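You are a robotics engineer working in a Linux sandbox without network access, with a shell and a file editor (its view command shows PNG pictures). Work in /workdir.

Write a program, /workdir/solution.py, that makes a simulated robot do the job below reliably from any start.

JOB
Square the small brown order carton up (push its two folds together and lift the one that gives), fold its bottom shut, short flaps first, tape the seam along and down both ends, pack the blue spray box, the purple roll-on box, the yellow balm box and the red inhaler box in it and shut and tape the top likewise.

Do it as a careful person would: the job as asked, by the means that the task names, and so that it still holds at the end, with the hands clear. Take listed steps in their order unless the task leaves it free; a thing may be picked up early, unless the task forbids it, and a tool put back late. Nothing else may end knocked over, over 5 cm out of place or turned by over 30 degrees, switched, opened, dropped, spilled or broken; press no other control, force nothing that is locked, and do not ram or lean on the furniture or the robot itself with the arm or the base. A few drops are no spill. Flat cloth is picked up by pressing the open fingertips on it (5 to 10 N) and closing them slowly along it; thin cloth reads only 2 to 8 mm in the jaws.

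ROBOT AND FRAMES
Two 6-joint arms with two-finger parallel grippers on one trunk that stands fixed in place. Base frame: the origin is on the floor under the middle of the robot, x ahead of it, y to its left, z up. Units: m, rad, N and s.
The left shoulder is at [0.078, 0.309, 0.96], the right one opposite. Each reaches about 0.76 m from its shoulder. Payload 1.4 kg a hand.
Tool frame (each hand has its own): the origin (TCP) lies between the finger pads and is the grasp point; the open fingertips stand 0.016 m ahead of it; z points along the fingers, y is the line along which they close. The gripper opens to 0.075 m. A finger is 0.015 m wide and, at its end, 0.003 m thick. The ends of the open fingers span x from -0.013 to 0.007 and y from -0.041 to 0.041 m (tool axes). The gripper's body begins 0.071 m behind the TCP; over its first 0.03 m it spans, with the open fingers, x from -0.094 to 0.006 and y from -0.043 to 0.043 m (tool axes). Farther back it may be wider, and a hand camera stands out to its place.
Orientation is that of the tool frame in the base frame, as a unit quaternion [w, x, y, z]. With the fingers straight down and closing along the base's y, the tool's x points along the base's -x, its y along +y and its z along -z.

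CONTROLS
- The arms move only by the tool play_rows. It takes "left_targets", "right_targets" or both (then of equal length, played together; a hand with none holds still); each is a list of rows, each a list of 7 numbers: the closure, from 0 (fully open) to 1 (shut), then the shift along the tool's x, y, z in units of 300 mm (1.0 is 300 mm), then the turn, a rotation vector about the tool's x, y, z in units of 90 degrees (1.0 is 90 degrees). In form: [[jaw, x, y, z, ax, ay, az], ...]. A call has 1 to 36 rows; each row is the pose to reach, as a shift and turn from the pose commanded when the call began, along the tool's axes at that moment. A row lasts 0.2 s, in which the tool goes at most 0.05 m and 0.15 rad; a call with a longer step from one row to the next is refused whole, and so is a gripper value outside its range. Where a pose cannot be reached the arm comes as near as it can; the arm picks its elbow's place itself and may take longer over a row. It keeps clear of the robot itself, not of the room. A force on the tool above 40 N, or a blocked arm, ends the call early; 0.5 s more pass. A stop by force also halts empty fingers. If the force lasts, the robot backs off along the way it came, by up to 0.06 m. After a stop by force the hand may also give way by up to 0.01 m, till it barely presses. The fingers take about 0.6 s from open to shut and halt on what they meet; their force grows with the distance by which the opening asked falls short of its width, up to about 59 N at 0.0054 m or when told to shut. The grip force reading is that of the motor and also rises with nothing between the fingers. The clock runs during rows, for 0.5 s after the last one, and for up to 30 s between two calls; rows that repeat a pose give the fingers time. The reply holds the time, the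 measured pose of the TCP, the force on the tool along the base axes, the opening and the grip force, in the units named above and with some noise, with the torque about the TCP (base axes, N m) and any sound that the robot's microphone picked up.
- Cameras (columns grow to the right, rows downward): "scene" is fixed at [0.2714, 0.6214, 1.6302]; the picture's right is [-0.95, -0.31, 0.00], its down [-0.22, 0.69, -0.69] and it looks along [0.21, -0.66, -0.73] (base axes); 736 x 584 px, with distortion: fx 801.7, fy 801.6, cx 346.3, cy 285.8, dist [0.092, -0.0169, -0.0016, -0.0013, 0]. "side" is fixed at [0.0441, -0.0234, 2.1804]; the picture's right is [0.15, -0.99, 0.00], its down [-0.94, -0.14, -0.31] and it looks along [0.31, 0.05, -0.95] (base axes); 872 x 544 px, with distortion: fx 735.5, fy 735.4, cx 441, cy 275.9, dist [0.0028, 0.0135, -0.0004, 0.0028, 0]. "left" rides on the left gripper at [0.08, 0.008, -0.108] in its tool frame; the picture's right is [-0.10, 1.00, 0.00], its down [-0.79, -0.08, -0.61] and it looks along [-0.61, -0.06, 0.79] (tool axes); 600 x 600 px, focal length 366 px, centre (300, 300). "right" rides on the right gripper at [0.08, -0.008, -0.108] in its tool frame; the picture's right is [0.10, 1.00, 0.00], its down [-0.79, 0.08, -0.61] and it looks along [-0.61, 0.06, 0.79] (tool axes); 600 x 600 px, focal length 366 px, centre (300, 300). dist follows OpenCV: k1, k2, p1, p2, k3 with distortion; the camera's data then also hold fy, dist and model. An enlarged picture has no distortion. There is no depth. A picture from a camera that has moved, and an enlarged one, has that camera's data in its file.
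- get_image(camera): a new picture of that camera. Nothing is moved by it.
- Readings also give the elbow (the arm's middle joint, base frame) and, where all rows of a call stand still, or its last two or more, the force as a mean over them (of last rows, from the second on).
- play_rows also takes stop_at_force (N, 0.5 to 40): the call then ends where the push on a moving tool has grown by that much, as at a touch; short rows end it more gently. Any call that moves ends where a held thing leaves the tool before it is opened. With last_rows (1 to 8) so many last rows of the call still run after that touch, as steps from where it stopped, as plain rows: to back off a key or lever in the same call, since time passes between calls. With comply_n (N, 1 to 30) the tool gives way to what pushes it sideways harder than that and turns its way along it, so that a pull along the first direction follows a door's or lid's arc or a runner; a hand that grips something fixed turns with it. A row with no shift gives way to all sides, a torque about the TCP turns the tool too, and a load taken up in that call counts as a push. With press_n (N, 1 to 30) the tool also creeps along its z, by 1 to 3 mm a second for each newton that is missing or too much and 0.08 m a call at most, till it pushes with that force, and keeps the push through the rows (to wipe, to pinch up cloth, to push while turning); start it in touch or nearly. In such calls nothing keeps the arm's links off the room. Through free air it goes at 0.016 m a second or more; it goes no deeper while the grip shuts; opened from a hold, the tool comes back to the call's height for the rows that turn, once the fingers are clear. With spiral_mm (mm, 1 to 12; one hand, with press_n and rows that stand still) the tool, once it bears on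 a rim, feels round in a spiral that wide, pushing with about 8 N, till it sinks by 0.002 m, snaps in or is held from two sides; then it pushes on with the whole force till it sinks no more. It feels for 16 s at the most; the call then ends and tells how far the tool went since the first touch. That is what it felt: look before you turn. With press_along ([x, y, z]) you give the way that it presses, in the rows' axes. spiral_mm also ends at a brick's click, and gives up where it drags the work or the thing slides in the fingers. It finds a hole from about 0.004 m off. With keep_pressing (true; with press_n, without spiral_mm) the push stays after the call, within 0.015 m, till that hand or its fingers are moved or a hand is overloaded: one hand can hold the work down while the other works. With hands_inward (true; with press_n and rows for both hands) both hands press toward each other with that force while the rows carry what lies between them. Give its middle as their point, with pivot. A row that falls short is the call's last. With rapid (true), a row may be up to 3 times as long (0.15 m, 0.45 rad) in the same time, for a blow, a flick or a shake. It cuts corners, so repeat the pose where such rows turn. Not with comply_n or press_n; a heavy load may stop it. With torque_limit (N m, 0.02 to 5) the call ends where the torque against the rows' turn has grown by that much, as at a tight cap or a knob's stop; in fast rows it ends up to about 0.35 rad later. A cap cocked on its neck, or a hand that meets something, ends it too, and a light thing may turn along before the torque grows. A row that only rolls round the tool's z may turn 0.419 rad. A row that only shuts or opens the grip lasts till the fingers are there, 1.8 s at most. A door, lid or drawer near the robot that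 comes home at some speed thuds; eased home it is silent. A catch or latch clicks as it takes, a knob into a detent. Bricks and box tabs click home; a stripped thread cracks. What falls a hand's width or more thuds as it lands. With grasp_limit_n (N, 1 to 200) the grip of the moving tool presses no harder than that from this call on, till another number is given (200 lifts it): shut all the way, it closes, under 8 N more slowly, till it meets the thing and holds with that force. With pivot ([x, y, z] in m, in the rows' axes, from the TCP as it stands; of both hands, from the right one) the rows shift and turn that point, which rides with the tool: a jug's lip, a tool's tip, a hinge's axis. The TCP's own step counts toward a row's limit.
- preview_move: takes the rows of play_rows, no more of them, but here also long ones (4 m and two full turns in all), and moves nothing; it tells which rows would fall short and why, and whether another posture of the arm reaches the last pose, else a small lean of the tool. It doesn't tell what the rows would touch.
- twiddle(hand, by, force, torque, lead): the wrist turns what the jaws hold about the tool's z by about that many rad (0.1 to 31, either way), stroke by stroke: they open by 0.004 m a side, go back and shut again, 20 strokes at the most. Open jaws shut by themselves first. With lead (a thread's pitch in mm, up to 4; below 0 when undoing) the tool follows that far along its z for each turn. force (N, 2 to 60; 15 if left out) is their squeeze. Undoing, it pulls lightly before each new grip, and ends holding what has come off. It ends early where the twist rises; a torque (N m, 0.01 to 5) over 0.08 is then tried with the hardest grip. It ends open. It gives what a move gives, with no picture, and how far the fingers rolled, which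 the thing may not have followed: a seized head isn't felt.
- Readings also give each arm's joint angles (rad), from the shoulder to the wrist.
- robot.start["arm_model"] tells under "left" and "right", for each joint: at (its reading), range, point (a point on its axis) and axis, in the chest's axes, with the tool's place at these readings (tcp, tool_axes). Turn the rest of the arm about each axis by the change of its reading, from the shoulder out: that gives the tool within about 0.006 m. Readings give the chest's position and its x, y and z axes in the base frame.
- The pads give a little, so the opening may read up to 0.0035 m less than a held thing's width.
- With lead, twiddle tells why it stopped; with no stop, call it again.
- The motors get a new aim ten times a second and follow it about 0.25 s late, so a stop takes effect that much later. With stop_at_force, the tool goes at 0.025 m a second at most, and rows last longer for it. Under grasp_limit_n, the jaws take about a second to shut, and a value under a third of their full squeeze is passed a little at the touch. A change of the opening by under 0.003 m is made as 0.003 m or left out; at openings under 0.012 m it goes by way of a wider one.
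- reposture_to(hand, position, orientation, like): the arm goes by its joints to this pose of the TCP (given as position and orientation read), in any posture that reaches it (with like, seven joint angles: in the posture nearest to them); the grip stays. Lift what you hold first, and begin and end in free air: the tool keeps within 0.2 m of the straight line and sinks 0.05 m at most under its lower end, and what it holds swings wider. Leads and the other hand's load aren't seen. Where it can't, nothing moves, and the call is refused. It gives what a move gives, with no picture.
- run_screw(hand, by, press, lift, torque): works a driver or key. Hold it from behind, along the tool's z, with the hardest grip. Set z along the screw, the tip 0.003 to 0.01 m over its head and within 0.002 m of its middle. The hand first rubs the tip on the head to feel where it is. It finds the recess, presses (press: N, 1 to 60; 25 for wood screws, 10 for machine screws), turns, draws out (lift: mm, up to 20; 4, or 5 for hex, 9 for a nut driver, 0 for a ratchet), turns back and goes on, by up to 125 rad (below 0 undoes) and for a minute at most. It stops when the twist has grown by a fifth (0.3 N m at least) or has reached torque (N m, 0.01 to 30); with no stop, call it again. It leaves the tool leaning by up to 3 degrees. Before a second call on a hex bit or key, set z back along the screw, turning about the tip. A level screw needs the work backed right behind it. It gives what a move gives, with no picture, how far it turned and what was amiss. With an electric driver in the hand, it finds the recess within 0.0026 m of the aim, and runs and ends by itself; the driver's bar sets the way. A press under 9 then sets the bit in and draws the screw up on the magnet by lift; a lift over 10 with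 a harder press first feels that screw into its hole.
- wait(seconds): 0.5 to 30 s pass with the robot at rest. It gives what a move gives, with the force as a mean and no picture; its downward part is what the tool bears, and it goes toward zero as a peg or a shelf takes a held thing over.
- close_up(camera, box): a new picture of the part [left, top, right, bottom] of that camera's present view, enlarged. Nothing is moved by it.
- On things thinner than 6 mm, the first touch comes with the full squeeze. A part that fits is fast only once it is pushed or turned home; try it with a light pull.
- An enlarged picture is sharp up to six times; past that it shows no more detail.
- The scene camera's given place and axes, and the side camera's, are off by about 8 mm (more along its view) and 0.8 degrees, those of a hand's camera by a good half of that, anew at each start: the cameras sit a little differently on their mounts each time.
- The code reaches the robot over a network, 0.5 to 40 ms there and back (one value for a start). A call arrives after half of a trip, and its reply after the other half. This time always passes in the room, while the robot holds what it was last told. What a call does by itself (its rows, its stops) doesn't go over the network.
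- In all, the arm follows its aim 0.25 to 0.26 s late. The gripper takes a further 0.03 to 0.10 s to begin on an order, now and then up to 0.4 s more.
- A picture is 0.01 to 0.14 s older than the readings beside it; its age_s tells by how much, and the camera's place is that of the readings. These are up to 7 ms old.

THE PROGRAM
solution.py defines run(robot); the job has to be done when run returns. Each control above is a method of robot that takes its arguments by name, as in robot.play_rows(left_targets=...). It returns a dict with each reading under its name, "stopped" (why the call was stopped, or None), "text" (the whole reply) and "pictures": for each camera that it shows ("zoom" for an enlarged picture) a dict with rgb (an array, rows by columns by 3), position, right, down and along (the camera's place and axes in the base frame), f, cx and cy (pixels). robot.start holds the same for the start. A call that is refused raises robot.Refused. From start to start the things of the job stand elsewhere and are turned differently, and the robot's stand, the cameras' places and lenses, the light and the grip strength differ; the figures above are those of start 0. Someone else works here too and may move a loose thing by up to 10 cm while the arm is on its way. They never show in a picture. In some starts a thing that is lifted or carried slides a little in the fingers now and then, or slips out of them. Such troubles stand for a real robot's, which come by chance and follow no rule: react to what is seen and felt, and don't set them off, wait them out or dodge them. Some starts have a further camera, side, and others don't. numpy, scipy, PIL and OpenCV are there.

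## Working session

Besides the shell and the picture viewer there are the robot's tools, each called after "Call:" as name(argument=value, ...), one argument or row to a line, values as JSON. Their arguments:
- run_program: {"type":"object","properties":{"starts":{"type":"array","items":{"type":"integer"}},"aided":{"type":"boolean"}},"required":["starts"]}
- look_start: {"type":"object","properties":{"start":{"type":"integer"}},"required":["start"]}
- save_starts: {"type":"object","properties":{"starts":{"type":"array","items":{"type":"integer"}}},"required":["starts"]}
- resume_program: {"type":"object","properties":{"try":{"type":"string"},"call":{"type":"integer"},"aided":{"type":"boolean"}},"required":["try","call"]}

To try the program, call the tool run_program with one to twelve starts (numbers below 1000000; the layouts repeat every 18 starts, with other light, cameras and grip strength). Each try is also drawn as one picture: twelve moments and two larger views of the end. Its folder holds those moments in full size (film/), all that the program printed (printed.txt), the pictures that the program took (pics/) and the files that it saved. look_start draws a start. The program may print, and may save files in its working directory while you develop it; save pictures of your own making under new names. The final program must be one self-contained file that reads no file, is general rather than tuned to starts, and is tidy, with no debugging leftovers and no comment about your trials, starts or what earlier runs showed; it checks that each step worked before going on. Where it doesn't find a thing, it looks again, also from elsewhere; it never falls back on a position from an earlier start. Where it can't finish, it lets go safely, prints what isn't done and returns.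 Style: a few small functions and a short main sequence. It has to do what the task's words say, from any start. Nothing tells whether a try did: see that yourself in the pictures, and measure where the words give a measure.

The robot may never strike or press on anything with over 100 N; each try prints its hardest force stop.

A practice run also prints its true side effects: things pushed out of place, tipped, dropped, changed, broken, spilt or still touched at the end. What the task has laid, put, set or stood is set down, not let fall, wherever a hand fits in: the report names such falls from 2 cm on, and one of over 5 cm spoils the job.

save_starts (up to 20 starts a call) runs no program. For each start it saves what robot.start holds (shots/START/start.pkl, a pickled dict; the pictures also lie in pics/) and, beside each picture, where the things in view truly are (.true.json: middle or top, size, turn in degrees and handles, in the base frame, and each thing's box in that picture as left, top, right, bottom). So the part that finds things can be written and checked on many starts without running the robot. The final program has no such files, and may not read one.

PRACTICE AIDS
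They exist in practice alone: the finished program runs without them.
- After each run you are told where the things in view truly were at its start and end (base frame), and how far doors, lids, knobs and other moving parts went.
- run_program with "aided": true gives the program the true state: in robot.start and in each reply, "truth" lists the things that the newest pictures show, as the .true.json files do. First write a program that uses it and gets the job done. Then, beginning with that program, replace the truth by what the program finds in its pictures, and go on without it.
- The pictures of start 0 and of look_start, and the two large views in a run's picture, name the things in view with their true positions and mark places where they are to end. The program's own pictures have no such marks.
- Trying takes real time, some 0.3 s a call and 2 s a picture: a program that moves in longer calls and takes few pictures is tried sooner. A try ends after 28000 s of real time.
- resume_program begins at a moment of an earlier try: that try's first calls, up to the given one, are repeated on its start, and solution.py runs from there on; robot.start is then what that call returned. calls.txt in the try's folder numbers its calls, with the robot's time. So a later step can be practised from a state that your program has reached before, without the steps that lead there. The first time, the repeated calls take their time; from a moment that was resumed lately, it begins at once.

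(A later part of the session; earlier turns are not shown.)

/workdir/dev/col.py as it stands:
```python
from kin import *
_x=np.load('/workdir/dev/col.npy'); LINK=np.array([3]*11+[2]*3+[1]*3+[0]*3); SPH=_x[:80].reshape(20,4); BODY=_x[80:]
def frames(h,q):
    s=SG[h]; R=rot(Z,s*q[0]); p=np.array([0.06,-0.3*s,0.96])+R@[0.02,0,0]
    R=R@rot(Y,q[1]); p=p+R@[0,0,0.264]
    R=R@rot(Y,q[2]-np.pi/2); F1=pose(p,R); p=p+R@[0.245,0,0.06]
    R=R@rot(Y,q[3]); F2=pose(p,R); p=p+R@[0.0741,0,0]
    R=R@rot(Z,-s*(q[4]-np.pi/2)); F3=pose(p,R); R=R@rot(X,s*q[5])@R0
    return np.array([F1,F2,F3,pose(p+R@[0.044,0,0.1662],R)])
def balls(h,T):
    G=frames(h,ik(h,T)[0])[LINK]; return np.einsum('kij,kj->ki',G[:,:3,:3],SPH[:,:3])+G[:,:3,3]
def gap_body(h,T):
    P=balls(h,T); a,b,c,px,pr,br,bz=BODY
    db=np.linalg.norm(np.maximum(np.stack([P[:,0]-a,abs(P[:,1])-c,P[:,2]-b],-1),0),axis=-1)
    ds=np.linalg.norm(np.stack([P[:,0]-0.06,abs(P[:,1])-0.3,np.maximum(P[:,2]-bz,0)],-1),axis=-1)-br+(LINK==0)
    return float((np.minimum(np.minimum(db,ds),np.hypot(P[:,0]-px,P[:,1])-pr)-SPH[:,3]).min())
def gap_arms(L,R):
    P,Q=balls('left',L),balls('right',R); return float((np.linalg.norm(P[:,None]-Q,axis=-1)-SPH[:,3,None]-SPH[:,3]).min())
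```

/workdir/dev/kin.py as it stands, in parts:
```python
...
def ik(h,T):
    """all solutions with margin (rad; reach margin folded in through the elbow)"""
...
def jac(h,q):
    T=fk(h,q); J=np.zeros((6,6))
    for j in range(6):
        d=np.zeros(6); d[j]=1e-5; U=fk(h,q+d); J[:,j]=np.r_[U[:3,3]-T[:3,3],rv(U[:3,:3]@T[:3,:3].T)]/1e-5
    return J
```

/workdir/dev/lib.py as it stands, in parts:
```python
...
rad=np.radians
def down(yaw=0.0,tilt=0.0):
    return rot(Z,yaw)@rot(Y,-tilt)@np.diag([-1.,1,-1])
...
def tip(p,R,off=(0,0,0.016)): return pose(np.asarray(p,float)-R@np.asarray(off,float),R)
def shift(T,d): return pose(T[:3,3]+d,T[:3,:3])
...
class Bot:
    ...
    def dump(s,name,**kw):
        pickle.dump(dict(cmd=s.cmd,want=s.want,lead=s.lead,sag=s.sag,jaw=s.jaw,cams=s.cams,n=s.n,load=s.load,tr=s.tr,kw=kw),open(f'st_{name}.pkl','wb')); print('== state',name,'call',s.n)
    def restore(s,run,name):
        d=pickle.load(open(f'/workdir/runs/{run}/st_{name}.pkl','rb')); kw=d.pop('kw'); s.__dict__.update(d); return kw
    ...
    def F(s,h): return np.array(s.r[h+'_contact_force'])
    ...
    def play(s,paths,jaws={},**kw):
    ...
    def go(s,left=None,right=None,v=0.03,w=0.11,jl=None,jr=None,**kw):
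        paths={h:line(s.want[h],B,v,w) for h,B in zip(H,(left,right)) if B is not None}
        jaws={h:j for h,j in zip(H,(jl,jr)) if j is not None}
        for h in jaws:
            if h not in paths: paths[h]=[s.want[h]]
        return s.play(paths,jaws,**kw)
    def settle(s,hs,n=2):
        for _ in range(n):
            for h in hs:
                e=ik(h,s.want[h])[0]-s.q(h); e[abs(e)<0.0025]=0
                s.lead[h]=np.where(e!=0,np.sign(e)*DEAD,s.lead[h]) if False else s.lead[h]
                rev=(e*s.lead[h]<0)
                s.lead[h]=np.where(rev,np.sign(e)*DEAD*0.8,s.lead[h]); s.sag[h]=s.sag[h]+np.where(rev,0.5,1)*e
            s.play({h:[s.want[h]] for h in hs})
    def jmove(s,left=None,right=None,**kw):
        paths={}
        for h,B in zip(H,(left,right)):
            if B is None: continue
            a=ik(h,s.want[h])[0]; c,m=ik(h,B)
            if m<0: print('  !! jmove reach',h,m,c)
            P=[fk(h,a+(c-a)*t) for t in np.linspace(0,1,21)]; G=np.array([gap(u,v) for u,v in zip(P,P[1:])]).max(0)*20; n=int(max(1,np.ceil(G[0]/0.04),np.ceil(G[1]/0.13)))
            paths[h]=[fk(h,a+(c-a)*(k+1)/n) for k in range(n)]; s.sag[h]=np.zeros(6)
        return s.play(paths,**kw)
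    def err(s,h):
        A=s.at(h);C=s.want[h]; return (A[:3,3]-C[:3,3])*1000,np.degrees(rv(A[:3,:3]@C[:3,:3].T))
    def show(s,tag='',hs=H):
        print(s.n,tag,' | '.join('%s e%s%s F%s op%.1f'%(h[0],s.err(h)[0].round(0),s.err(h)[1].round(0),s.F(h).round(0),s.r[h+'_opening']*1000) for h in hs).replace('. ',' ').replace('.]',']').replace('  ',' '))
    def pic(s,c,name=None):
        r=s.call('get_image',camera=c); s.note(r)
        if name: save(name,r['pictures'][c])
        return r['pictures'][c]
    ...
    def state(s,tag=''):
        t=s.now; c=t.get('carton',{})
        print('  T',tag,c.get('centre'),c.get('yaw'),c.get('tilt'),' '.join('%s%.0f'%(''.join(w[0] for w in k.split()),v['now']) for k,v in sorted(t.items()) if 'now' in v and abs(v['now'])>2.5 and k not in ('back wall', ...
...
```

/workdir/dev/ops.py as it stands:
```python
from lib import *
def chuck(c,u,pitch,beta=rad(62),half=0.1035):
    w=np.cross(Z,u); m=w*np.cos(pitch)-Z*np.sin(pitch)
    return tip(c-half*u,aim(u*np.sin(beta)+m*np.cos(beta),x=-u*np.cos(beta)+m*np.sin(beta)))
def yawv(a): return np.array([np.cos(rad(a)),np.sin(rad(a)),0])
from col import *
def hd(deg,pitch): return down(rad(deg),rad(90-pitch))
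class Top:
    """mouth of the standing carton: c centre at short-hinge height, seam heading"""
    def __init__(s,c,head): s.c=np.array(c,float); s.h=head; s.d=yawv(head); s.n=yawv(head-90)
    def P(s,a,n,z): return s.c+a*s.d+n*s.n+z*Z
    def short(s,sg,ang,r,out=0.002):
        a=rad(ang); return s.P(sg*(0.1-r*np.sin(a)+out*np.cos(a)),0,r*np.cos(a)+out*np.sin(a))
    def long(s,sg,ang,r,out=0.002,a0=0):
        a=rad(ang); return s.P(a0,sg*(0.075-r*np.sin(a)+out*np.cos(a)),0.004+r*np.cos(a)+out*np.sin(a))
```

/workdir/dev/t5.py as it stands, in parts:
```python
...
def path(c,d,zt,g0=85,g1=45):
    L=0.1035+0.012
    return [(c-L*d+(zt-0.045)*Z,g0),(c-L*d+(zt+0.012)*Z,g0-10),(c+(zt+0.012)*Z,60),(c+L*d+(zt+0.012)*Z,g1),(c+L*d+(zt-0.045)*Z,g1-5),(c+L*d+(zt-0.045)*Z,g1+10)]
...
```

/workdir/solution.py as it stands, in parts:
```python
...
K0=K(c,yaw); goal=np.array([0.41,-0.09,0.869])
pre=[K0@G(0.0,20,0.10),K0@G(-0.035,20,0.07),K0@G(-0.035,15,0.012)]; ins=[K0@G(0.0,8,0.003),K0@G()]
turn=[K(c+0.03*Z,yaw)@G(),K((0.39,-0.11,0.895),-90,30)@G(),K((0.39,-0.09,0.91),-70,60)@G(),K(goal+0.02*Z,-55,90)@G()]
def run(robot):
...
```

```bash
cd /workdir; sed -i 's/g=30/g=38/; s/ins=\[K0@G(0.0,8,0.003),K0@G()\]/ins=[K0@G(0.0,14,0.012),K0@G(0.038,12,0.008)]/; s/G(-0.035,15,0.012)/G(-0.035,18,0.018)/; s/turn=\[K(c+0.03\*Z,yaw)@G()/turn=[K(c+0.035*Z,yaw,12)@G()/' solution.py; python3 solution.py
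```

```text
[ 0.3   -0.1    0.995] 0.6 0.108
[ 0.278 -0.072  0.965] 0.55 0.077
[ 0.278 -0.072  0.913] 0.47 0.023
[ 0.3   -0.1    0.907] 0.42 0.016
[ 0.323 -0.13   0.903] 0.41 0.033
[ 0.341 -0.134  0.947] 0.53 0.078
[ 0.349 -0.12   1.007] 1.01 0.157
[ 0.413 -0.092  1.027] 0.71 0.193
[ 0.478 -0.054  0.98 ] 0.35 0.266
```

Call:
resume_program(
  try="026_start3",
  call=130,
  aided=true,
)

```text
start 3: the program ran to its end; ended at 557 s after 21 calls; force stops 0; side effects: none; picture: runs/036_start3/film.png
truly, at the start (base frame, m): small brown order carton middle [0.395, -0.147, 0.742], turned -108.0 degrees; blue spray box middle [0.285, 0.301, 0.757], turned 43.0 degrees; small brown order carton inside top [0.35, -0.133, 0.818], turned -108.0 degrees; purple roll-on box middle [0.448, 0.285, 0.757], turned -118.0 degrees; yellow balm box middle [0.401, 0.141, 0.757], turned 2.0 degrees; red inhaler box middle [0.385, 0.06, 0.781], turned 4.0 degrees; small brown order carton left bottom flap middle [0.319, -0.097, 0.748], turned to 0.0 degrees (shut 90.0, open 0.0); small brown order carton front bottom flap middle [0.308, -0.12, 0.742], turned to 0.0 degrees (shut 90.0, open 0.0); small brown order carton left wall middle [0.403, -0.124, 0.748], turned to 2.0 degrees (shut 90.0, open 0.0); small brown order carton back bottom flap middle [0.262, -0.262, 0.751], turned to 0.0 degrees (shut 90.0, open 0.0); small brown order carton right bottom flap middle [0.258, -0.287, 0.744], turned to -0.0 degrees (shut 90.0, open 0.0); small brown order carton back wall middle [0.349, -0.29, 0.751], turned to 178.0 degrees (shut 90.0, open 0.0); small brown order carton left top flap middle [0.486, -0.15, 0.748], turned to 0.0 degrees (shut 90.0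, open 0.0); small brown order carton front top flap middle [0.482, -0.175, 0.742], turned to 0.0 degrees (shut 90.0, open 0.0); small brown order carton right wall middle [0.342, -0.314, 0.744], turned to 2.0 degrees (shut 90.0, open 0.0); carton leaflet middle [0.638, 0.12, 0.873], turned -90.0 degrees
truly, at the end (base frame, m): small brown order carton middle [0.343, -0.131, 0.869], turned -54.0 degrees; blue spray box middle [0.285, 0.301, 0.757], turned 43.0 degrees; small brown order carton inside top [0.406, -0.086, 0.916], turned -54.0 degrees; purple roll-on box middle [0.448, 0.285, 0.757], turned -118.0 degrees; yellow balm box middle [0.401, 0.141, 0.757], turned 2.0 degrees; red inhaler box middle [0.442, 0.303, 0.816], turned 50.0 degrees; small brown order carton back bottom flap middle [0.469, -0.043, 0.96], turned to 1.2 degrees (shut 90.0, open 0.0); small brown order carton left bottom flap middle [0.348, -0.005, 0.956], turned to 1.1 degrees (shut 90.0, open 0.0); small brown order carton right bottom flap middle [0.466, -0.169, 0.956], turned to -0.0 degrees (shut 90.0, open 0.0); small brown order carton front bottom flap middle [0.343, -0.131, 0.96], turned to 0.2 degrees (shut 90.0, open 0.0); small brown order carton back wall middle [0.47, -0.043, 0.869], turned to 91.0 degrees (shut 90.0, open 0.0); small brown order carton left wall middle [0.347, -0.004, 0.869], turned to 89.0 degrees (shut 90.0, open 0.0); small brown order carton right wall middle [0.466, -0.169, 0.869], turned to 89.0 degrees (shut 90.0, open 0.0); red tape gun middle [0.449, -0.521, 0.769], turned 10.0 degrees; small brown order carton back top flap middle [0.47, -0.042, 0.778], turned to -1.1 degrees (shut 90.0, open 0.0); small brown order carton left top flap middle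 [0.348, -0.005, 0.782], turned to 1.4 degrees (shut 90.0, open 0.0)
truly, parts that move: small brown order carton left bottom flap turns from 90 (shut) to 0 (open) degrees: 0 at the start, 0 to 1.1 on the way, 1.1 at the end; small brown order carton front bottom flap turns from 90 (shut) to 0 (open) degrees: 0 at the start, 0 to 0.3 on the way, 0.2 at the end; small brown order carton left wall turns from 90 (shut) to 0 (open) degrees: 2 at the start, 2 to 92.5 on the way, 89 at the end; small brown order carton back bottom flap turns from 90 (shut) to 0 (open) degrees: 0 at the start, -3.8 to 1.3 on the way, 1.2 at the end; small brown order carton right bottom flap turns from 90 (shut) to 0 (open) degrees: -0 at the start, -0 to -0 on the way, -0 at the end; small brown order carton back wall turns from 90 (shut) to 0 (open) degrees: 178 at the start, 87.5 to 178 on the way, 91 at the end; small brown order carton left top flap turns from 90 (shut) to 0 (open) degrees: 0 at the start, 0 to 2.5 on the way, 1.4 at the end; small brown order carton front top flap turns from 90 (shut) to 0 (open) degrees: 0 at the start, 0 to 0.2 on the way, 0.2 at the end
133 pre l e[ -4  7 -15][ 4 1 -0] F[ 1 -0 2] op75.1
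135 in l e[ 1 -0 1][0 0 0] F[-3 4 4] op75.1
  T  [0.413, -0.142, 0.742] -103.0 0 lw92 rw92
137 shut l e[ 2 -5 8][-2 -1 -0] F[-2 2 2] op2.6
  T  [0.41, -0.135, 0.754] -104.0 6 bbf-4 lw92 rw92
139  l e[-0 2 -8][1 0 0] F[-1 -0 -5] op2.6
  T  [0.397, -0.135, 0.77] -103.0 12 lw91 rw91
141  l e[ 2 -3 -0][-1 -1 -1] F[ 0 -0 -5] op2.6
  T  [0.354, -0.115, 0.826] -90.0 29 rw90
143  l e[ 1 2 -3][ 0 -0 0] F[-6 8 -5] op2.6
  T  [0.327, -0.11, 0.864] -69.0 59 lw90 rw90
145  l e[ 4 5 -2][ 2 -1 1] F[-9 7 -5] op2.6
  T  [0.352, -0.126, 0.87] -54.0 85 rw90
147 down l e[2 2 5][ 0 -0 0] F[10 -7 6] op2.6
  T  [0.343, -0.131, 0.869] -54.0 90 rw89
  T  [0.343, -0.131, 0.869] -54.0 90 lw89 rw89
{'back wall': [0.47, -0.043, 0.869], 'left wall': [0.347, -0.004, 0.869], 'right wall': [0.466, -0.169, 0.869]}
== state y call 151
```

```bash
cd /workdir
cat > solution.py <<'E'
import sys; sys.path.insert(0,'/workdir/dev')
from ops import *
m=Top([0.406,-0.086,0.918],126); tau=28; s0=0.058
RH=down(rad(m.h-90),rad(tau))
def hold(ang,out=0.002,dz=0):
    return tip(m.short(-1,ang,0.0625,out)+0.0375*m.d+(s0-0.075)*m.n+dz*Z,RH)
def LS(ang,out=0.002,r=0.04): return tip(m.short(1,ang,r,out),hd(m.h-180,22))
def LL(ang,out=0.002,r=0.06,p=20): return tip(m.long(1,ang,r,out,0.01),hd(-95,p))
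def run(robot):
    b=Bot(robot); b.restore('036_start3','y')
    b.go(left=shift(b.want['left'],0.03*Z+0.03*m.d)); b.go(left=[shift(LS(0),0.09*Z+0.05*m.d),LS(0,0.04)],jl=1)
    b.jmove(right=hold(0,0.025,0.07),jaws={'right':0}); b.go(right=hold(0,0.025)); b.show('pre'); b.pic('scene','a'); b.state()
    for al,ar in ((30,20),(70,40),(105,55),(110,75),(110,100)):
        b.go(left=LS(al,-0.004,0.055 if al<50 else 0.04),right=hold(ar,-0.004),v=0.006); b.show((al,ar)); b.pic('scene'); b.state()
    b.pic('scene','b'); b.dump('s')
    b.go(left=[shift(LS(90),0.02*Z+0.06*m.d),shift(LL(0,0.04),0.16*m.d),LL(0,0.03)],v=0.02); b.show('l'); b.pic('scene','c'); b.state()
    for a in (15,35,60):
        b.go(left=LL(a,-0.004),v=0.006); b.show(a); b.pic('scene'); b.state()
    b.pic('scene','d'); b.dump('t')
    b.go(right=shift(hold(90),0.09*Z-0.07*m.n),left=LL(80,-0.004),v=0.01); b.pic('scene'); b.state()
    b.go(left=LL(100,-0.006),v=0.006); b.show('far'); b.pic('scene','e'); b.state(); b.dump('y')
E

```

```text
(no output)
```

Call:
resume_program(
  try="036_start3",
  call=151,
  aided=true,
)

```text
start 3: the program ran to its end; ended at 589 s after 29 calls; force stops 0; side effects: order carton right bottom is still touched; picture: runs/037_start3/film.png
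truly, at the start (base frame, m): small brown order carton middle [0.395, -0.147, 0.742], turned -108.0 degrees; blue spray box middle [0.285, 0.301, 0.757], turned 43.0 degrees; small brown order carton inside top [0.35, -0.133, 0.818], turned -108.0 degrees; purple roll-on box middle [0.448, 0.285, 0.757], turned -118.0 degrees; yellow balm box middle [0.401, 0.141, 0.757], turned 2.0 degrees; red inhaler box middle [0.385, 0.06, 0.781], turned 4.0 degrees; small brown order carton left bottom flap middle [0.319, -0.097, 0.748], turned to 0.0 degrees (shut 90.0, open 0.0); small brown order carton front bottom flap middle [0.308, -0.12, 0.742], turned to 0.0 degrees (shut 90.0, open 0.0); small brown order carton left wall middle [0.403, -0.124, 0.748], turned to 2.0 degrees (shut 90.0, open 0.0); small brown order carton back bottom flap middle [0.262, -0.262, 0.751], turned to 0.0 degrees (shut 90.0, open 0.0); small brown order carton right bottom flap middle [0.258, -0.287, 0.744], turned to -0.0 degrees (shut 90.0, open 0.0); small brown order carton back wall middle [0.349, -0.29, 0.751], turned to 178.0 degrees (shut 90.0, open 0.0); small brown order carton left top flap middle [0.486, -0.15, 0.748], turned to 0.0 degrees (shut 90.0, open 0.0); small brown order carton front top flap middle [0.482, -0.175, 0.742], turned to 0.0 degrees (shut 90.0, open 0.0); small brown order carton right wall middle [0.342, -0.314, 0.744], turned to 2.0 degrees (shut 90.0, open 0.0); carton leaflet middle [0.638, 0.12, 0.873], turned -90.0 degrees
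truly, at the end (base frame, m): small brown order carton middle [0.257, -0.148, 0.879], turned -34.0 degrees; blue spray box middle [0.285, 0.301, 0.757], turned 43.0 degrees; small brown order carton inside top [0.295, -0.079, 0.921], turned -34.0 degrees; purple roll-on box middle [0.448, 0.285, 0.757], turned -118.0 degrees; yellow balm box middle [0.401, 0.141, 0.757], turned 2.0 degrees; red inhaler box middle [0.442, 0.303, 0.816], turned 50.0 degrees; small brown order carton back wall middle [0.392, -0.074, 0.883], turned to 118.2 degrees (shut 90.0, open 0.0); small brown order carton back bottom flap middle [0.383, -0.062, 0.973], turned to -0.9 degrees (shut 90.0, open 0.0); small brown order carton right bottom flap middle [0.398, -0.155, 0.983], turned to 1.6 degrees (shut 90.0, open 0.0); small brown order carton front bottom flap middle [0.249, -0.136, 0.969], turned to 1.4 degrees (shut 90.0, open 0.0); small brown order carton right wall middle [0.408, -0.168, 0.897], turned to 61.8 degrees (shut 90.0, open 0.0); small brown order carton back top flap middle [0.401, -0.086, 0.793], turned to -0.1 degrees (shut 90.0, open 0.0); small brown order carton left bottom flap middle [0.232, -0.043, 0.951], turned to -1.3 degrees (shut 90.0, open 0.0); small brown order carton right top flap middle [0.417, -0.18, 0.811], turned to -1.4 degrees (shut 90.0, open 0.0); small brown order carton left wall middle [0.241, -0.055, 0.864], turned to 61.8 degrees (shut 90.0, open 0.0); small brown order carton left top flap middle [0.25, -0.067, 0.778], turned to 0.1 degrees (shut 90.0, open 0.0)
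truly, parts that move: small brown order carton left bottom flap turns from 90 (shut) to 0 (open) degrees: 0 at the start, -1.5 to 5.6 on the way, -1.3 at the end; small brown order carton front bottom flap turns from 90 (shut) to 0 (open) degrees: 0 at the start, -3.1 to 4 on the way, 1.4 at the end; small brown order carton left wall turns from 90 (shut) to 0 (open) degrees: 2 at the start, 2 to 92.5 on the way, 61.8 at the end; small brown order carton back bottom flap turns from 90 (shut) to 0 (open) degrees: 0 at the start, -7.3 to 2.1 on the way, -0.9 at the end; small brown order carton right bottom flap turns from 90 (shut) to 0 (open) degrees: -0 at the start, -0 to 9.2 on the way, 1.6 at the end; small brown order carton back wall turns from 90 (shut) to 0 (open) degrees: 178 at the start, 87.5 to 178 on the way, 118.2 at the end; small brown order carton left top flap turns from 90 (shut) to 0 (open) degrees: 0 at the start, -0.2 to 2.5 on the way, 0.1 at the end; small brown order carton front top flap turns from 90 (shut) to 0 (open) degrees: 0 at the start, -3.2 to 2.1 on the way, 1.9 at the end
155 pre l e[-1 1 -6][ 1 1 -0] F[1 1 3] op0.0 | r e[-7 0 -4][-1 2 0] F[7 1 3] op74.7
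  T  [0.343, -0.131, 0.869] -54.0 90 lw89 rw89
157 (30, 20) l e[ 1 7 -9][2 1 1] F[-5 6 -1] op0.0 | r e[ 9 -12  0][-3 -2 -2] F[7 0 2] op74.7
  T  [0.313, -0.146, 0.869] -35.0 90 lbf6 lw60 rbf7 rw60
159 (70, 40) l e[ 8 -4 21][-3 -3 1] F[-1 3 7] op0.0 | r e[ 14 -10  7][-1 -3 -2] F[ 9 -1 3] op75.1
  T  [0.305, -0.115, 0.869] -33.0 90 bbf-5 lbf4 lw41 rbf8 rw41
161 (105, 55) l e[ 14 -12 42][-6 -6 1] F[-3 4 10] op0.0 | r e[ 11 -11  6][-2 -3 -2] F[6 0 3] op75.1
  T  [0.309, -0.099, 0.869] -31.0 90 bbf-7 lbf4 lw32 rbf9 rw32
163 (110, 75) l e[ 15 -13 45][-7 -6 1] F[-2 2 9] op0.0 | r e[ 8 -11  8][-1 -2 -2] F[ 2 -4 4] op75.1
  T  [0.309, -0.086, 0.869] -31.0 90 bbf-7 fbf-3 lbf5 lw27 rbf9 rw27
165 (110, 100) l e[ 17 -12 44][-7 -6 1] F[-2 2 9] op0.0 | r e[10 -6 24][ 0 -3 -2] F[-1 -1 15] op74.7
  T  [0.312, -0.08, 0.869] -31.0 90 bbf-7 fbf-3 ftf-3 lbf5 lw25 rbf9 rw25
== state s call 167
168 l l e[2 5 2][ 0 -1 0] F[-9 4 -1] op0.0 | r e[24 12 28][ 5 -6 -2] F[-0 -0 12] op74.7
  T  [0.32, -0.065, 0.87] -35.0 90 lw63 rw63
170 15 l e[14 12 -7][ 2 -1 2] F[11 2 1] op0.0 | r e[19 10 26][ 4 -5 -2] F[-0 -1 12] op75.1
  T  [0.314, -0.073, 0.869] -30.0 90 fbf4 lw43 rw43
172 35 l e[15 13 -8][ 2 -1 3] F[10 2 0] op0.0 | r e[19 7 26][ 4 -5 -2] F[-2 -2 12] op75.1
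  T  [0.311, -0.077, 0.869] -28.0 90 fbf4 lw34 rbf3 rw34
174 60 l e[ 15 14 -10][ 2 -0 3] F[10 3 -1] op0.0 | r e[18 6 26][ 3 -5 -2] F[-2 -2 12] op75.1
  T  [0.311, -0.078, 0.869] -28.0 90 bbf-4 fbf4 lw28 rbf6 rw28
== state t call 176
  T  [0.258, -0.148, 0.879] -33.0 93 lw62 rw62
179 far l e[ 3 3 -1][1 0 1] F[ 1 -1 3] op0.0 | r e[ 1 -2 3][ 0 -1 -0] F[-0 0 -5] op74.7
  T  [0.257, -0.148, 0.879] -34.0 93 lw62 rw62
== state y call 180
```

```bash
cd /workdir; python3 - <<'E'
s=open('dev/lib.py').read()
s=s.replace("    def jmove(s,","""    def learn(s,hs,gain=0.8,cap=0.03):
        for h in hs:
            q=ik(h,s.want[h])[0]; e=q-s.q(h); e[abs(e)<0.002]=0; new=s.sag[h]+gain*e
            d=np.linalg.norm(jac(h,q)[:3]@new); s.sag[h]=new*min(1,cap/max(d,1e-9))
    def track(s,cap=0.04,n=1,**kw):
        hs=[h for h in H if kw.get(h) is not None]; s.go(**kw)
        for i in range(n):
            s.learn(hs,cap=cap)
            if i<n-1: s.play({h:[s.want[h]] for h in hs})
    def relax(s,*hs):
        for h in hs: s.sag[h]=np.zeros(6)
    def jmove(s,""")
open('dev/lib.py','w').write(s)
E
cat > solution.py <<'E'
import sys; sys.path.insert(0,'/workdir/dev')
from ops import *
m=Top([0.406,-0.086,0.918],126); tau=28
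RH=down(rad(m.h-90),rad(tau))
def hold(ang,out=0.002,dz=0):
    return tip(m.short(-1,ang,np.interp(ang,[0,60],[0.05,0.0625]),out)+0.0375*m.d+np.interp(ang,[30,90],[-0.003,-0.017])*m.n+dz*Z,RH)
def LS(ang,out=0.002): return tip(m.short(1,ang,np.interp(ang,[30,80],[0.055,0.04]),out),hd(m.h-180,22))
def LL(ang,out=0.002,r=0.06,p=20): return tip(m.long(1,ang,r,out,0.01),hd(-95,p))
def run(robot):
    b=Bot(robot); b.restore('036_start3','y')
    b.go(left=shift(b.want['left'],0.03*Z+0.03*m.d)); b.go(left=[shift(LS(0),0.09*Z+0.05*m.d),LS(0,0.04)],jl=0.1)
    b.jmove(right=hold(0,0.025,0.07),jaws={'right':0}); b.go(right=hold(0,0.025)); b.go(left=LS(0,0.01),right=hold(0,0.01),v=0.005); b.settle(H,1); b.show('pre'); b.pic('scene','a'); b.state()
    for al,ar in ((10,10),(25,20),(45,30),(70,40),(90,55),(95,75),(95,92)):
        b.track(left=LS(al),right=hold(ar),v=0.006); b.show((al,ar)); b.pic('scene'); b.state()
    b.track(right=hold(95),n=2)
    b.pic('scene','b'); b.state(); b.dump('s'); b.relax('left')
    b.go(left=[shift(LS(90),0.02*Z+0.06*m.d),shift(LL(0,0.04),0.16*m.d),LL(0,0.03)],v=0.02,jl=1); b.show('l'); b.pic('scene','c'); b.state()
    for a in (0,10,20,35,50,60):
        b.track(left=LL(a),right=hold(95),v=0.006); b.show(a); b.pic('scene'); b.state()
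    b.pic('scene','d'); b.dump('t'); b.relax('right')
    b.go(right=shift(hold(90),0.09*Z-0.07*m.n),left=LL(75),v=0.01); b.pic('scene'); b.state()
    b.go(left=LL(95,-0.004),v=0.006); b.show('far'); b.pic('scene','e'); b.state(); b.dump('y')
E
```

```text
(no output)
```

Call:
resume_program(
  try="036_start3",
  call=151,
  aided=true,
)

```text
start 3: the program ran to its end; ended at 595 s after 43 calls; force stops 0; side effects: order carton back bottom is still touched; picture: runs/038_start3/film.png
truly, at the start (base frame, m): small brown order carton middle [0.395, -0.147, 0.742], turned -108.0 degrees; blue spray box middle [0.285, 0.301, 0.757], turned 43.0 degrees; small brown order carton inside top [0.35, -0.133, 0.818], turned -108.0 degrees; purple roll-on box middle [0.448, 0.285, 0.757], turned -118.0 degrees; yellow balm box middle [0.401, 0.141, 0.757], turned 2.0 degrees; red inhaler box middle [0.385, 0.06, 0.781], turned 4.0 degrees; small brown order carton left bottom flap middle [0.319, -0.097, 0.748], turned to 0.0 degrees (shut 90.0, open 0.0); small brown order carton front bottom flap middle [0.308, -0.12, 0.742], turned to 0.0 degrees (shut 90.0, open 0.0); small brown order carton left wall middle [0.403, -0.124, 0.748], turned to 2.0 degrees (shut 90.0, open 0.0); small brown order carton back bottom flap middle [0.262, -0.262, 0.751], turned to 0.0 degrees (shut 90.0, open 0.0); small brown order carton right bottom flap middle [0.258, -0.287, 0.744], turned to -0.0 degrees (shut 90.0, open 0.0); small brown order carton back wall middle [0.349, -0.29, 0.751], turned to 178.0 degrees (shut 90.0, open 0.0); small brown order carton left top flap middle [0.486, -0.15, 0.748], turned to 0.0 degrees (shut 90.0, open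 0.0); small brown order carton front top flap middle [0.482, -0.175, 0.742], turned to 0.0 degrees (shut 90.0, open 0.0); small brown order carton right wall middle [0.342, -0.314, 0.744], turned to 2.0 degrees (shut 90.0, open 0.0); carton leaflet middle [0.638, 0.12, 0.873], turned -90.0 degrees
truly, at the end (base frame, m): small brown order carton middle [0.273, -0.107, 0.872], turned -43.0 degrees; blue spray box middle [0.285, 0.301, 0.757], turned 43.0 degrees; small brown order carton inside top [0.326, -0.052, 0.92], turned -43.0 degrees; purple roll-on box middle [0.448, 0.285, 0.757], turned -118.0 degrees; yellow balm box middle [0.409, 0.168, 0.757], turned 1.0 degrees; red inhaler box middle [0.442, 0.303, 0.816], turned 50.0 degrees; small brown order carton back bottom flap middle [0.425, -0.078, 0.962], turned to -2.6 degrees (shut 90.0, open 0.0); small brown order carton front bottom flap middle [0.27, -0.114, 0.963], turned to -8.2 degrees (shut 90.0, open 0.0); small brown order carton right bottom flap middle [0.421, -0.16, 0.956], turned to 7.8 degrees (shut 90.0, open 0.0); small brown order carton back wall middle [0.423, -0.077, 0.871], turned to 126.6 degrees (shut 90.0, open 0.0); small brown order carton left bottom flap middle [0.277, -0.035, 0.96], turned to 16.4 degrees (shut 90.0, open 0.0); small brown order carton right wall middle [0.422, -0.162, 0.868], turned to 53.4 degrees (shut 90.0, open 0.0); small brown order carton left wall middle [0.274, -0.022, 0.875], turned to 53.4 degrees (shut 90.0, open 0.0); small brown order carton back top flap middle [0.425, -0.071, 0.78], turned to -6.6 degrees (shut 90.0, open 0.0); small brown order carton right top flap middle [0.42, -0.159, 0.781], turned to -0.0 degrees (shut 90.0, open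 0.0); small brown order carton front top flap middle [0.272, -0.104, 0.781], turned to 0.9 degrees (shut 90.0, open 0.0)
truly, parts that move: small brown order carton left bottom flap turns from 90 (shut) to 0 (open) degrees: 0 at the start, 0 to 77.8 on the way, 16.4 at the end; small brown order carton front bottom flap turns from 90 (shut) to 0 (open) degrees: 0 at the start, -10.2 to 0.2 on the way, -8.2 at the end; small brown order carton left wall turns from 90 (shut) to 0 (open) degrees: 2 at the start, 2 to 100.6 on the way, 53.4 at the end; small brown order carton back bottom flap turns from 90 (shut) to 0 (open) degrees: 0 at the start, -5.4 to 1.9 on the way, -2.6 at the end; small brown order carton right bottom flap turns from 90 (shut) to 0 (open) degrees: -0 at the start, -0 to 24.3 on the way, 7.8 at the end; small brown order carton back wall turns from 90 (shut) to 0 (open) degrees: 178 at the start, 79.4 to 178 on the way, 126.6 at the end; small brown order carton left top flap turns from 90 (shut) to 0 (open) degrees: 0 at the start, -0.9 to 1.4 on the way, -0.9 at the end; small brown order carton front top flap turns from 90 (shut) to 0 (open) degrees: 0 at the start, -1.8 to 2.8 on the way, 0.9 at the end
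 r e[ 4 -6 -1][-1 -0 -1] F[9 1 3] op75.1
  T  [0.344, -0.138, 0.869] -53.0 90 lbf5 lw89 rbf3 rw89
161 (25, 20) l e[-4 5 -6][ 1 1 -0] F[-6 8 -0] op67.3 | r e[ 7 -10 -1][-2 -1 -1] F[ 9 -2 2] op75.1
  T  [0.344, -0.142, 0.87] -53.0 90 lbf13 lw89 rbf9 rw89
163 (45, 30) l e[ 1 -0 4][-0 -0 0] F[-6 8 1] op67.3 | r e[ 9 -9 4][-2 -2 -1] F[10 -2 2] op75.1
  T  [0.344, -0.139, 0.872] -51.0 90 lbf40 lw88 rbf13 rw88
165 (70, 40) l e[ 3 -4 9][-1 -1 0] F[-0 3 4] op67.3 | r e[ 9 -4 8][-0 -3 -1] F[10 -3 4] op75.1
  T  [0.343, -0.137, 0.873] -51.0 90 lbf65 lw89 rbf24 rw89
167 (90, 55) l e[ 5 -9 19][-3 -3 -0] F[1 1 5] op67.3 | r e[-1 7 9][ 2 -1 1] F[ 8 -2 5] op75.1
  T  [0.319, -0.114, 0.869] -49.0 90 lbf73 lw91 rbf18 rw91
169 (95, 75) l e[ 3 -6 10][-2 -2 0] F[1 1 4] op67.3 | r e[-8 6 -1][1 1 1] F[5 0 3] op75.1
  T  [0.298, -0.094, 0.869] -50.0 90 lbf76 lw92 rbf10 rw92
171 (95, 92) l e[ 3 -4 8][-2 -1 0] F[ 1 -1 3] op67.3 | r e[-6 7 11][2 0 1] F[4 1 9] op75.1
  T  [0.296, -0.093, 0.869] -50.0 90 lbf78 lw92 rbf10 rw92
  T  [0.298, -0.091, 0.869] -49.0 90 lbf78 lw91 rbf8 rw91
== state s call 175
176 l l e[-5 -5 26][-3 -2 -2] F[-8 3 2] op0.0 | r e[19 -7 10][-1 -5 -3] F[-0 -1 12] op75.1
  T  [0.337, -0.081, 0.879] -70.0 91 bbf-3 btf6 lbf28 lw101 rbf18 rw101
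178 0 l e[ 4 0 26][-3 -3 -1] F[7 2 6] op0.0 | r e[20 -8 9][-2 -5 -2] F[-2 -2 14] op75.1
  T  [0.328, -0.086, 0.88] -64.0 91 btf6 lbf28 lw94 rbf19 rw94
180 10 l e[ 1 -2 26][-3 -3 -1] F[6 2 9] op0.0 | r e[18 -8 9][-2 -5 -2] F[-2 -4 11] op75.1
  T  [0.317, -0.092, 0.88] -57.0 90 btf5 lbf28 lw87 rbf19 rw87
182 20 l e[ 2 -3 27][-3 -3 -1] F[ 4 5 11] op0.0 | r e[ 16 -10  9][-2 -5 -2] F[-2 -5 9] op75.1
  T  [0.307, -0.099, 0.88] -51.0 89 btf3 lbf28 lw82 rbf19 rw82
184 35 l e[ 7 -1 33][-4 -4 -1] F[ 4 5 12] op0.0 | r e[ 15 -10  9][-2 -4 -2] F[-1 -5 9] op75.1
  T  [0.299, -0.106, 0.88] -46.0 88 btf3 fbf-5 lbf28 lw76 rbf19 rw76
186 50 l e[ 9 -3 42][-5 -5 -1] F[ 2 6 15] op0.0 | r e[ 14 -11  9][-2 -4 -2] F[ 2 -6 9] op75.1
  T  [0.29, -0.116, 0.88] -38.0 87 bbf-5 fbf-9 lbf29 lw69 rbf19 rw69
188 60 l e[11 -1 50][-6 -6 -1] F[ 3 8 15] op0.0 | r e[ 14 -11  9][-2 -4 -2] F[ 1 -6 9] op75.1
  T  [0.288, -0.118, 0.879] -37.0 87 bbf-5 fbf-10 ftf3 lbf29 lw67 rbf19 rw67
== state t call 190
  T  [0.272, -0.102, 0.869] -43.0 90 bbf-3 btf-7 fbf-8 lbf16 lw54 rbf8 rw54
193 far l e[ 12 -24 76][-10 -12 -4] F[-3 4 21] op0.0 | r e[ 1 -2 2][ 0 -1 -0] F[-1 0 -3] op75.1
  T  [0.273, -0.107, 0.872] -43.0 89 bbf-3 btf-7 fbf-8 lbf16 lw53 rbf8 rw53
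== state y call 194
```

```bash
cd /workdir
cat > solution.py <<'E'
import sys; sys.path.insert(0,'/workdir/dev')
from ops import *
m=Top([0.406,-0.086,0.918],126); tau=28
RH=down(rad(m.h-90),rad(tau))
def hold(x,z,n=-0.003): return tip(m.P(-0.102+x+0.0375,n,z),RH)
def LS(x,z): return tip(m.P(0.102-x,0,z+0.003),hd(m.h-180,22))
def LL(ang,out=0.002,r=0.06,p=20): return tip(m.long(1,ang,r,out,0.01),hd(-95,p))
def run(robot):
    b=Bot(robot); b.restore('036_start3','y')
    b.go(left=shift(b.want['left'],0.03*Z+0.03*m.d)); b.go(left=[LS(-0.05,0.14),LS(-0.04,0.05)],jl=0.1)
    b.jmove(right=hold(-0.025,0.12),jaws={'right':0}); b.go(right=hold(-0.025,0.05)); b.go(left=LS(-0.01,0.05),right=hold(-0.01,0.05),v=0.005); b.settle(H,1); b.show('pre'); b.pic('scene','a'); b.state()
    for x,z in ((0.01,0.05),(0.025,0.05),(0.04,0.048),(0.042,0.04),(0.042,0.025),(0.042,0.01),(0.042,0.0)):
        b.track(left=LS(x,z),right=hold(x,z,np.interp(z,[0,0.04],[-0.017,-0.003])),v=0.006); b.show((x,z)); b.pic('scene'); b.state()
    b.track(left=LS(0.04,-0.008),right=hold(0.042,0.002,-0.017),n=2); b.show(); b.pic('scene'); b.state()
    Hd=hold(0.0645,0.002,-0.017)
    b.track(right=Hd,left=LS(0.04,-0.008),n=2,v=0.005); b.track(right=shift(Hd,-0.004*Z)); b.show()
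    b.pic('scene','b'); b.state(); b.dump('s'); b.relax('left')
    b.go(left=[LS(0.04,0.02),LS(-0.03,0.03),shift(LL(0,0.04),0.16*m.d),LL(0,0.03)],v=0.02,jl=1); b.show('l'); b.pic('scene','c'); b.state()
    for a in (0,10,20,35,50,60):
        b.track(left=LL(a),right=b.want['right'],v=0.006); b.show(a); b.pic('scene'); b.state()
    b.pic('scene','d'); b.dump('t'); b.relax('right')
    b.go(right=shift(Hd,0.09*Z-0.07*m.n),left=LL(75),v=0.01); b.pic('scene'); b.state()
    b.go(left=LL(95,-0.004),v=0.006); b.show('far'); b.pic('scene','e'); b.state(); b.dump('y')
E
```

```text
(no output)
```

Call:
resume_program(
  try="036_start3",
  call=151,
  aided=true,
)

```text
start 3: the program ran to its end; ended at 598 s after 47 calls; force stops 0; side effects: order carton back bottom is still touched; picture: runs/039_start3/film.png
truly, at the start (base frame, m): small brown order carton middle [0.395, -0.147, 0.742], turned -108.0 degrees; blue spray box middle [0.285, 0.301, 0.757], turned 43.0 degrees; small brown order carton inside top [0.35, -0.133, 0.818], turned -108.0 degrees; purple roll-on box middle [0.448, 0.285, 0.757], turned -118.0 degrees; yellow balm box middle [0.401, 0.141, 0.757], turned 2.0 degrees; red inhaler box middle [0.385, 0.06, 0.781], turned 4.0 degrees; small brown order carton left bottom flap middle [0.319, -0.097, 0.748], turned to 0.0 degrees (shut 90.0, open 0.0); small brown order carton front bottom flap middle [0.308, -0.12, 0.742], turned to 0.0 degrees (shut 90.0, open 0.0); small brown order carton left wall middle [0.403, -0.124, 0.748], turned to 2.0 degrees (shut 90.0, open 0.0); small brown order carton back bottom flap middle [0.262, -0.262, 0.751], turned to 0.0 degrees (shut 90.0, open 0.0); small brown order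 carton right bottom flap middle [0.258, -0.287, 0.744], turned to -0.0 degrees (shut 90.0, open 0.0); small brown order carton back wall middle [0.349, -0.29, 0.751], turned to 178.0 degrees (shut 90.0, open 0.0); small brown order carton left top flap middle [0.486, -0.15, 0.748], turned to 0.0 degrees (shut 90.0, open 0.0); small brown order carton front top flap middle [0.482, -0.175, 0.742], turned to 0.0 degrees (shut 90.0, open 0.0); small brown order carton right wall middle [0.342, -0.314, 0.744], turned to 2.0 degrees (shut 90.0, open 0.0); carton leaflet middle [0.638, 0.12, 0.873], turned -90.0 degrees
truly, at the end (base frame, m): small brown order carton middle [0.232, -0.145, 0.869], turned -48.0 degrees; blue spray box middle [0.285, 0.301, 0.757], turned 43.0 degrees; small brown order carton inside top [0.289, -0.094, 0.916], turned -48.0 degrees; purple roll-on box middle [0.448, 0.285, 0.757], turned -118.0 degrees; yellow balm box middle [0.404, 0.151, 0.757], turned 6.0 degrees; red inhaler box middle [0.442, 0.303, 0.816], turned 50.0 degrees; small brown order carton back bottom flap middle [0.365, -0.07, 0.96], turned to 0.9 degrees (shut 90.0, open 0.0); small brown order carton back wall middle [0.366, -0.07, 0.869], turned to 103.2 degrees (shut 90.0, open 0.0); small brown order carton right bottom flap middle [0.365, -0.181, 0.956], turned to 3.3 degrees (shut 90.0, open 0.0); small brown order carton front bottom flap middle [0.231, -0.146, 0.96], turned to -1.4 degrees (shut 90.0, open 0.0); small brown order carton right wall middle [0.367, -0.183, 0.869], turned to 76.8 degrees (shut 90.0, open 0.0); small brown order carton left bottom flap middle [0.236, -0.04, 0.955], turned to 15.0 degrees (shut 90.0, open 0.0); small brown order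 carton back top flap middle [0.366, -0.07, 0.778], turned to -0.5 degrees (shut 90.0, open 0.0); small brown order carton left wall middle [0.231, -0.032, 0.869], turned to 76.8 degrees (shut 90.0, open 0.0); small brown order carton right top flap middle [0.367, -0.183, 0.782], turned to 0.0 degrees (shut 90.0, open 0.0); small brown order carton left top flap middle [0.231, -0.032, 0.782], turned to 0.0 degrees (shut 90.0, open 0.0)
truly, parts that move: small brown order carton left bottom flap turns from 90 (shut) to 0 (open) degrees: 0 at the start, 0 to 72.7 on the way, 15 at the end; small brown order carton front bottom flap turns from 90 (shut) to 0 (open) degrees: 0 at the start, -6.3 to 0.2 on the way, -1.4 at the end; small brown order carton left wall turns from 90 (shut) to 0 (open) degrees: 2 at the start, 2 to 99.5 on the way, 76.8 at the end; small brown order carton back bottom flap turns from 90 (shut) to 0 (open) degrees: 0 at the start, -2.7 to 1.5 on the way, 0.9 at the end; small brown order carton right bottom flap turns from 90 (shut) to 0 (open) degrees: -0 at the start, -0 to 15.7 on the way, 3.3 at the end; small brown order carton back wall turns from 90 (shut) to 0 (open) degrees: 178 at the start, 80.5 to 178 on the way, 103.2 at the end; small brown order carton left top flap turns from 90 (shut) to 0 (open) degrees: 0 at the start, 0 to 1.4 on the way, 0 at the end; small brown order carton front top flap turns from 90 (shut) to 0 (open) degrees: 0 at the start, -5.6 to 2.6 on the way, 2.6 at the end

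  T  [0.343, -0.137, 0.87] -52.0 90 lbf20 lw89 rbf9 rw89
163 (0.04, 0.048) l e[-3 4 -7][1 1 0] F[-6 10 -1] op67.3 | r e[12 -9 8][-1 -3 -1] F[11 -3 2] op75.1
  T  [0.342, -0.131, 0.873] -51.0 90 lbf44 lw88 rbf14 rw88
165 (0.042, 0.04) l e[-0 -2 2][-0 -0 -0] F[-2 5 4] op67.3 | r e[ 4 -5 6][-1 -2 -1] F[ 9 -2 5] op75.1
  T  [0.331, -0.122, 0.869] -52.0 90 lbf53 lw88 rbf15 rw88
167 (0.042, 0.025) l e[ 4 -7 15][-2 -2 0] F[0 3 5] op67.3 | r e[ 9 -1 15][ 0 -4 -1] F[ 7 -1 6] op75.1
  T  [0.331, -0.121, 0.869] -51.0 90 lbf58 lw88 rbf16 rw88
169 (0.042, 0.01) l e[ 5 -8 18][-3 -2 0] F[-0 -0 6] op67.3 | r e[-11  7  2][2 2 1] F[ 4 -2 4] op75.1
  T  [0.31, -0.103, 0.869] -51.0 90 lbf60 lw91 rbf4 rw91
171 (0.042, 0.0) l e[ 8 -9 23][-4 -3 0] F[ 2 -0 6] op67.0 | r e[-6 10 12][3 1 1] F[ 2 0 12] op74.7
  T  [0.311, -0.102, 0.869] -51.0 90 lbf64 lw91 rbf4 rw91
174  l e[ 10 -11 27][-4 -4 0] F[ 3 -3 8] op67.3 | r e[0 4 9][ 1 -1 0] F[-0 0 12] op74.7
  T  [0.311, -0.102, 0.869] -51.0 90 lbf66 lw91 rw91
178  l e[ 9 -8 20][-4 -3 1] F[ 3 -3 7] op67.3 | r e[ 9 -3 10][-1 -3 -1] F[ 0 -0 17] op75.1
  T  [0.313, -0.1, 0.869] -51.0 90 btf3 lbf73 lw91 rbf11 rw91
== state s call 179
180 l l e[-2 -1 2][ 0 -0 -1] F[-9 2 -2] op0.0 | r e[14 4 12][ 1 -4 -1] F[-2 -2 15] op75.1
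  T  [0.33, -0.084, 0.87] -61.0 90 btf6 ftf-6 lbf15 lw100 rbf10 rw100
182 0 l e[ 4 4 -5][0 0 1] F[11 -0 1] op0.0 | r e[14 5 12][ 1 -4 -1] F[-1 -1 15] op75.1
  T  [0.316, -0.092, 0.87] -52.0 90 btf6 ftf-5 lbf15 lw90 rbf10 rw90
184 10 l e[ 3 2 -1][ 1 -0 1] F[10 0 1] op0.0 | r e[ 9 2 11][ 1 -3 -1] F[-3 -2 13] op75.1
  T  [0.303, -0.102, 0.869] -45.0 90 lbf15 lw83 rbf9 rw83
186 20 l e[ 5 5 -1][ 0 -1 1] F[11 1 1] op0.0 | r e[ 8 1 11][ 1 -3 -1] F[-2 -2 15] op75.1
  T  [0.293, -0.113, 0.869] -38.0 90 lbf15 lw76 rbf9 rw76
188 35 l e[ 2 4 -5][1 1 1] F[10 2 -0] op0.0 | r e[ 7 1 12][ 0 -3 -1] F[-2 -3 15] op75.1
  T  [0.28, -0.136, 0.869] -23.0 90 fbf-6 lbf15 lw61 rbf9 rw61
190 50 l e[ 5 8 -6][2 1 2] F[10 4 0] op0.0 | r e[ 6 -0 11][ 0 -2 -1] F[-3 -4 15] op75.1
  T  [0.278, -0.142, 0.869] -19.0 90 bbf-3 fbf-6 lbf15 lw58 rbf9 rw58
192 60 l e[ 9 9 -3][ 1 -0 2] F[12 5 -1] op0.0 | r e[ 5 -2 11][-0 -2 -1] F[-3 -4 14] op75.1
  T  [0.277, -0.143, 0.869] -19.0 90 bbf-3 fbf-6 ftf3 lbf15 lw58 rbf9 rw58
== state t call 194
  T  [0.234, -0.143, 0.869] -47.0 90 lbf15 lw77 rbf3 rw77
197 far l e[-21 -21 15][-3 -1 -4] F[1 1 3] op0.0 | r e[-0 -1 2][ 0 -0 -0] F[-2 2 -3] op75.1
  T  [0.232, -0.145, 0.869] -48.0 90 lbf15 lw77 rbf3 rw77
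== state y call 198
```

```bash
cd /workdir
cat > solution.py <<'E'
import sys; sys.path.insert(0,'/workdir/dev')
from ops import *
def run(robot):
    b=Bot(robot)
    def drag(P,R,dz,tag):
        b.go(right=tip(P+0.03*Z,R)); b.go(right=tip(P+dz*Z,R),v=0.005); out=[]
        for y in (0.05,-0.05,0.05):
            b.go(right=tip(P+dz*Z+y*Y,R),v=0.006); e=b.err('right')[0]; b.pic('side'); out.append((round(e[1],1),round(e[2],1),b.F('right')[1:].round(1).tolist(),b.tr['carton']['centre'][1]))
        print(tag,str(out).replace('np.float64','')); b.go(right=tip(P+dz*Z,R),v=0.006); b.go(right=tip(P+0.03*Z,R))
    P=np.array([0.5,-0.26,0.753]); b.go(jr=1,jl=1,left=tip([0.5,-0.05,0.80],hd(-40,50)))
    drag(P,hd(0,75),0.02,'air'); drag(P,hd(0,75),-0.015,'free carton')
    b.pic('side'); y=b.tr['carton']['centre'][1]; b.go(left=tip([0.5,y+0.06,0.78],hd(-40,50))); b.go(left=tip([0.5,y+0.06,0.705],hd(-40,50)),v=0.005); b.show()
    P[1]=y-0.16
    drag(P,hd(0,75),-0.012,'p75'); drag(P,hd(0,50),0.02,'air50'); drag(P,hd(0,50),-0.016,'p50')
    b.go(jr=0.3); drag(P,hd(0,75),-0.012,'p75 open')
E
```

```text
(no output)
```

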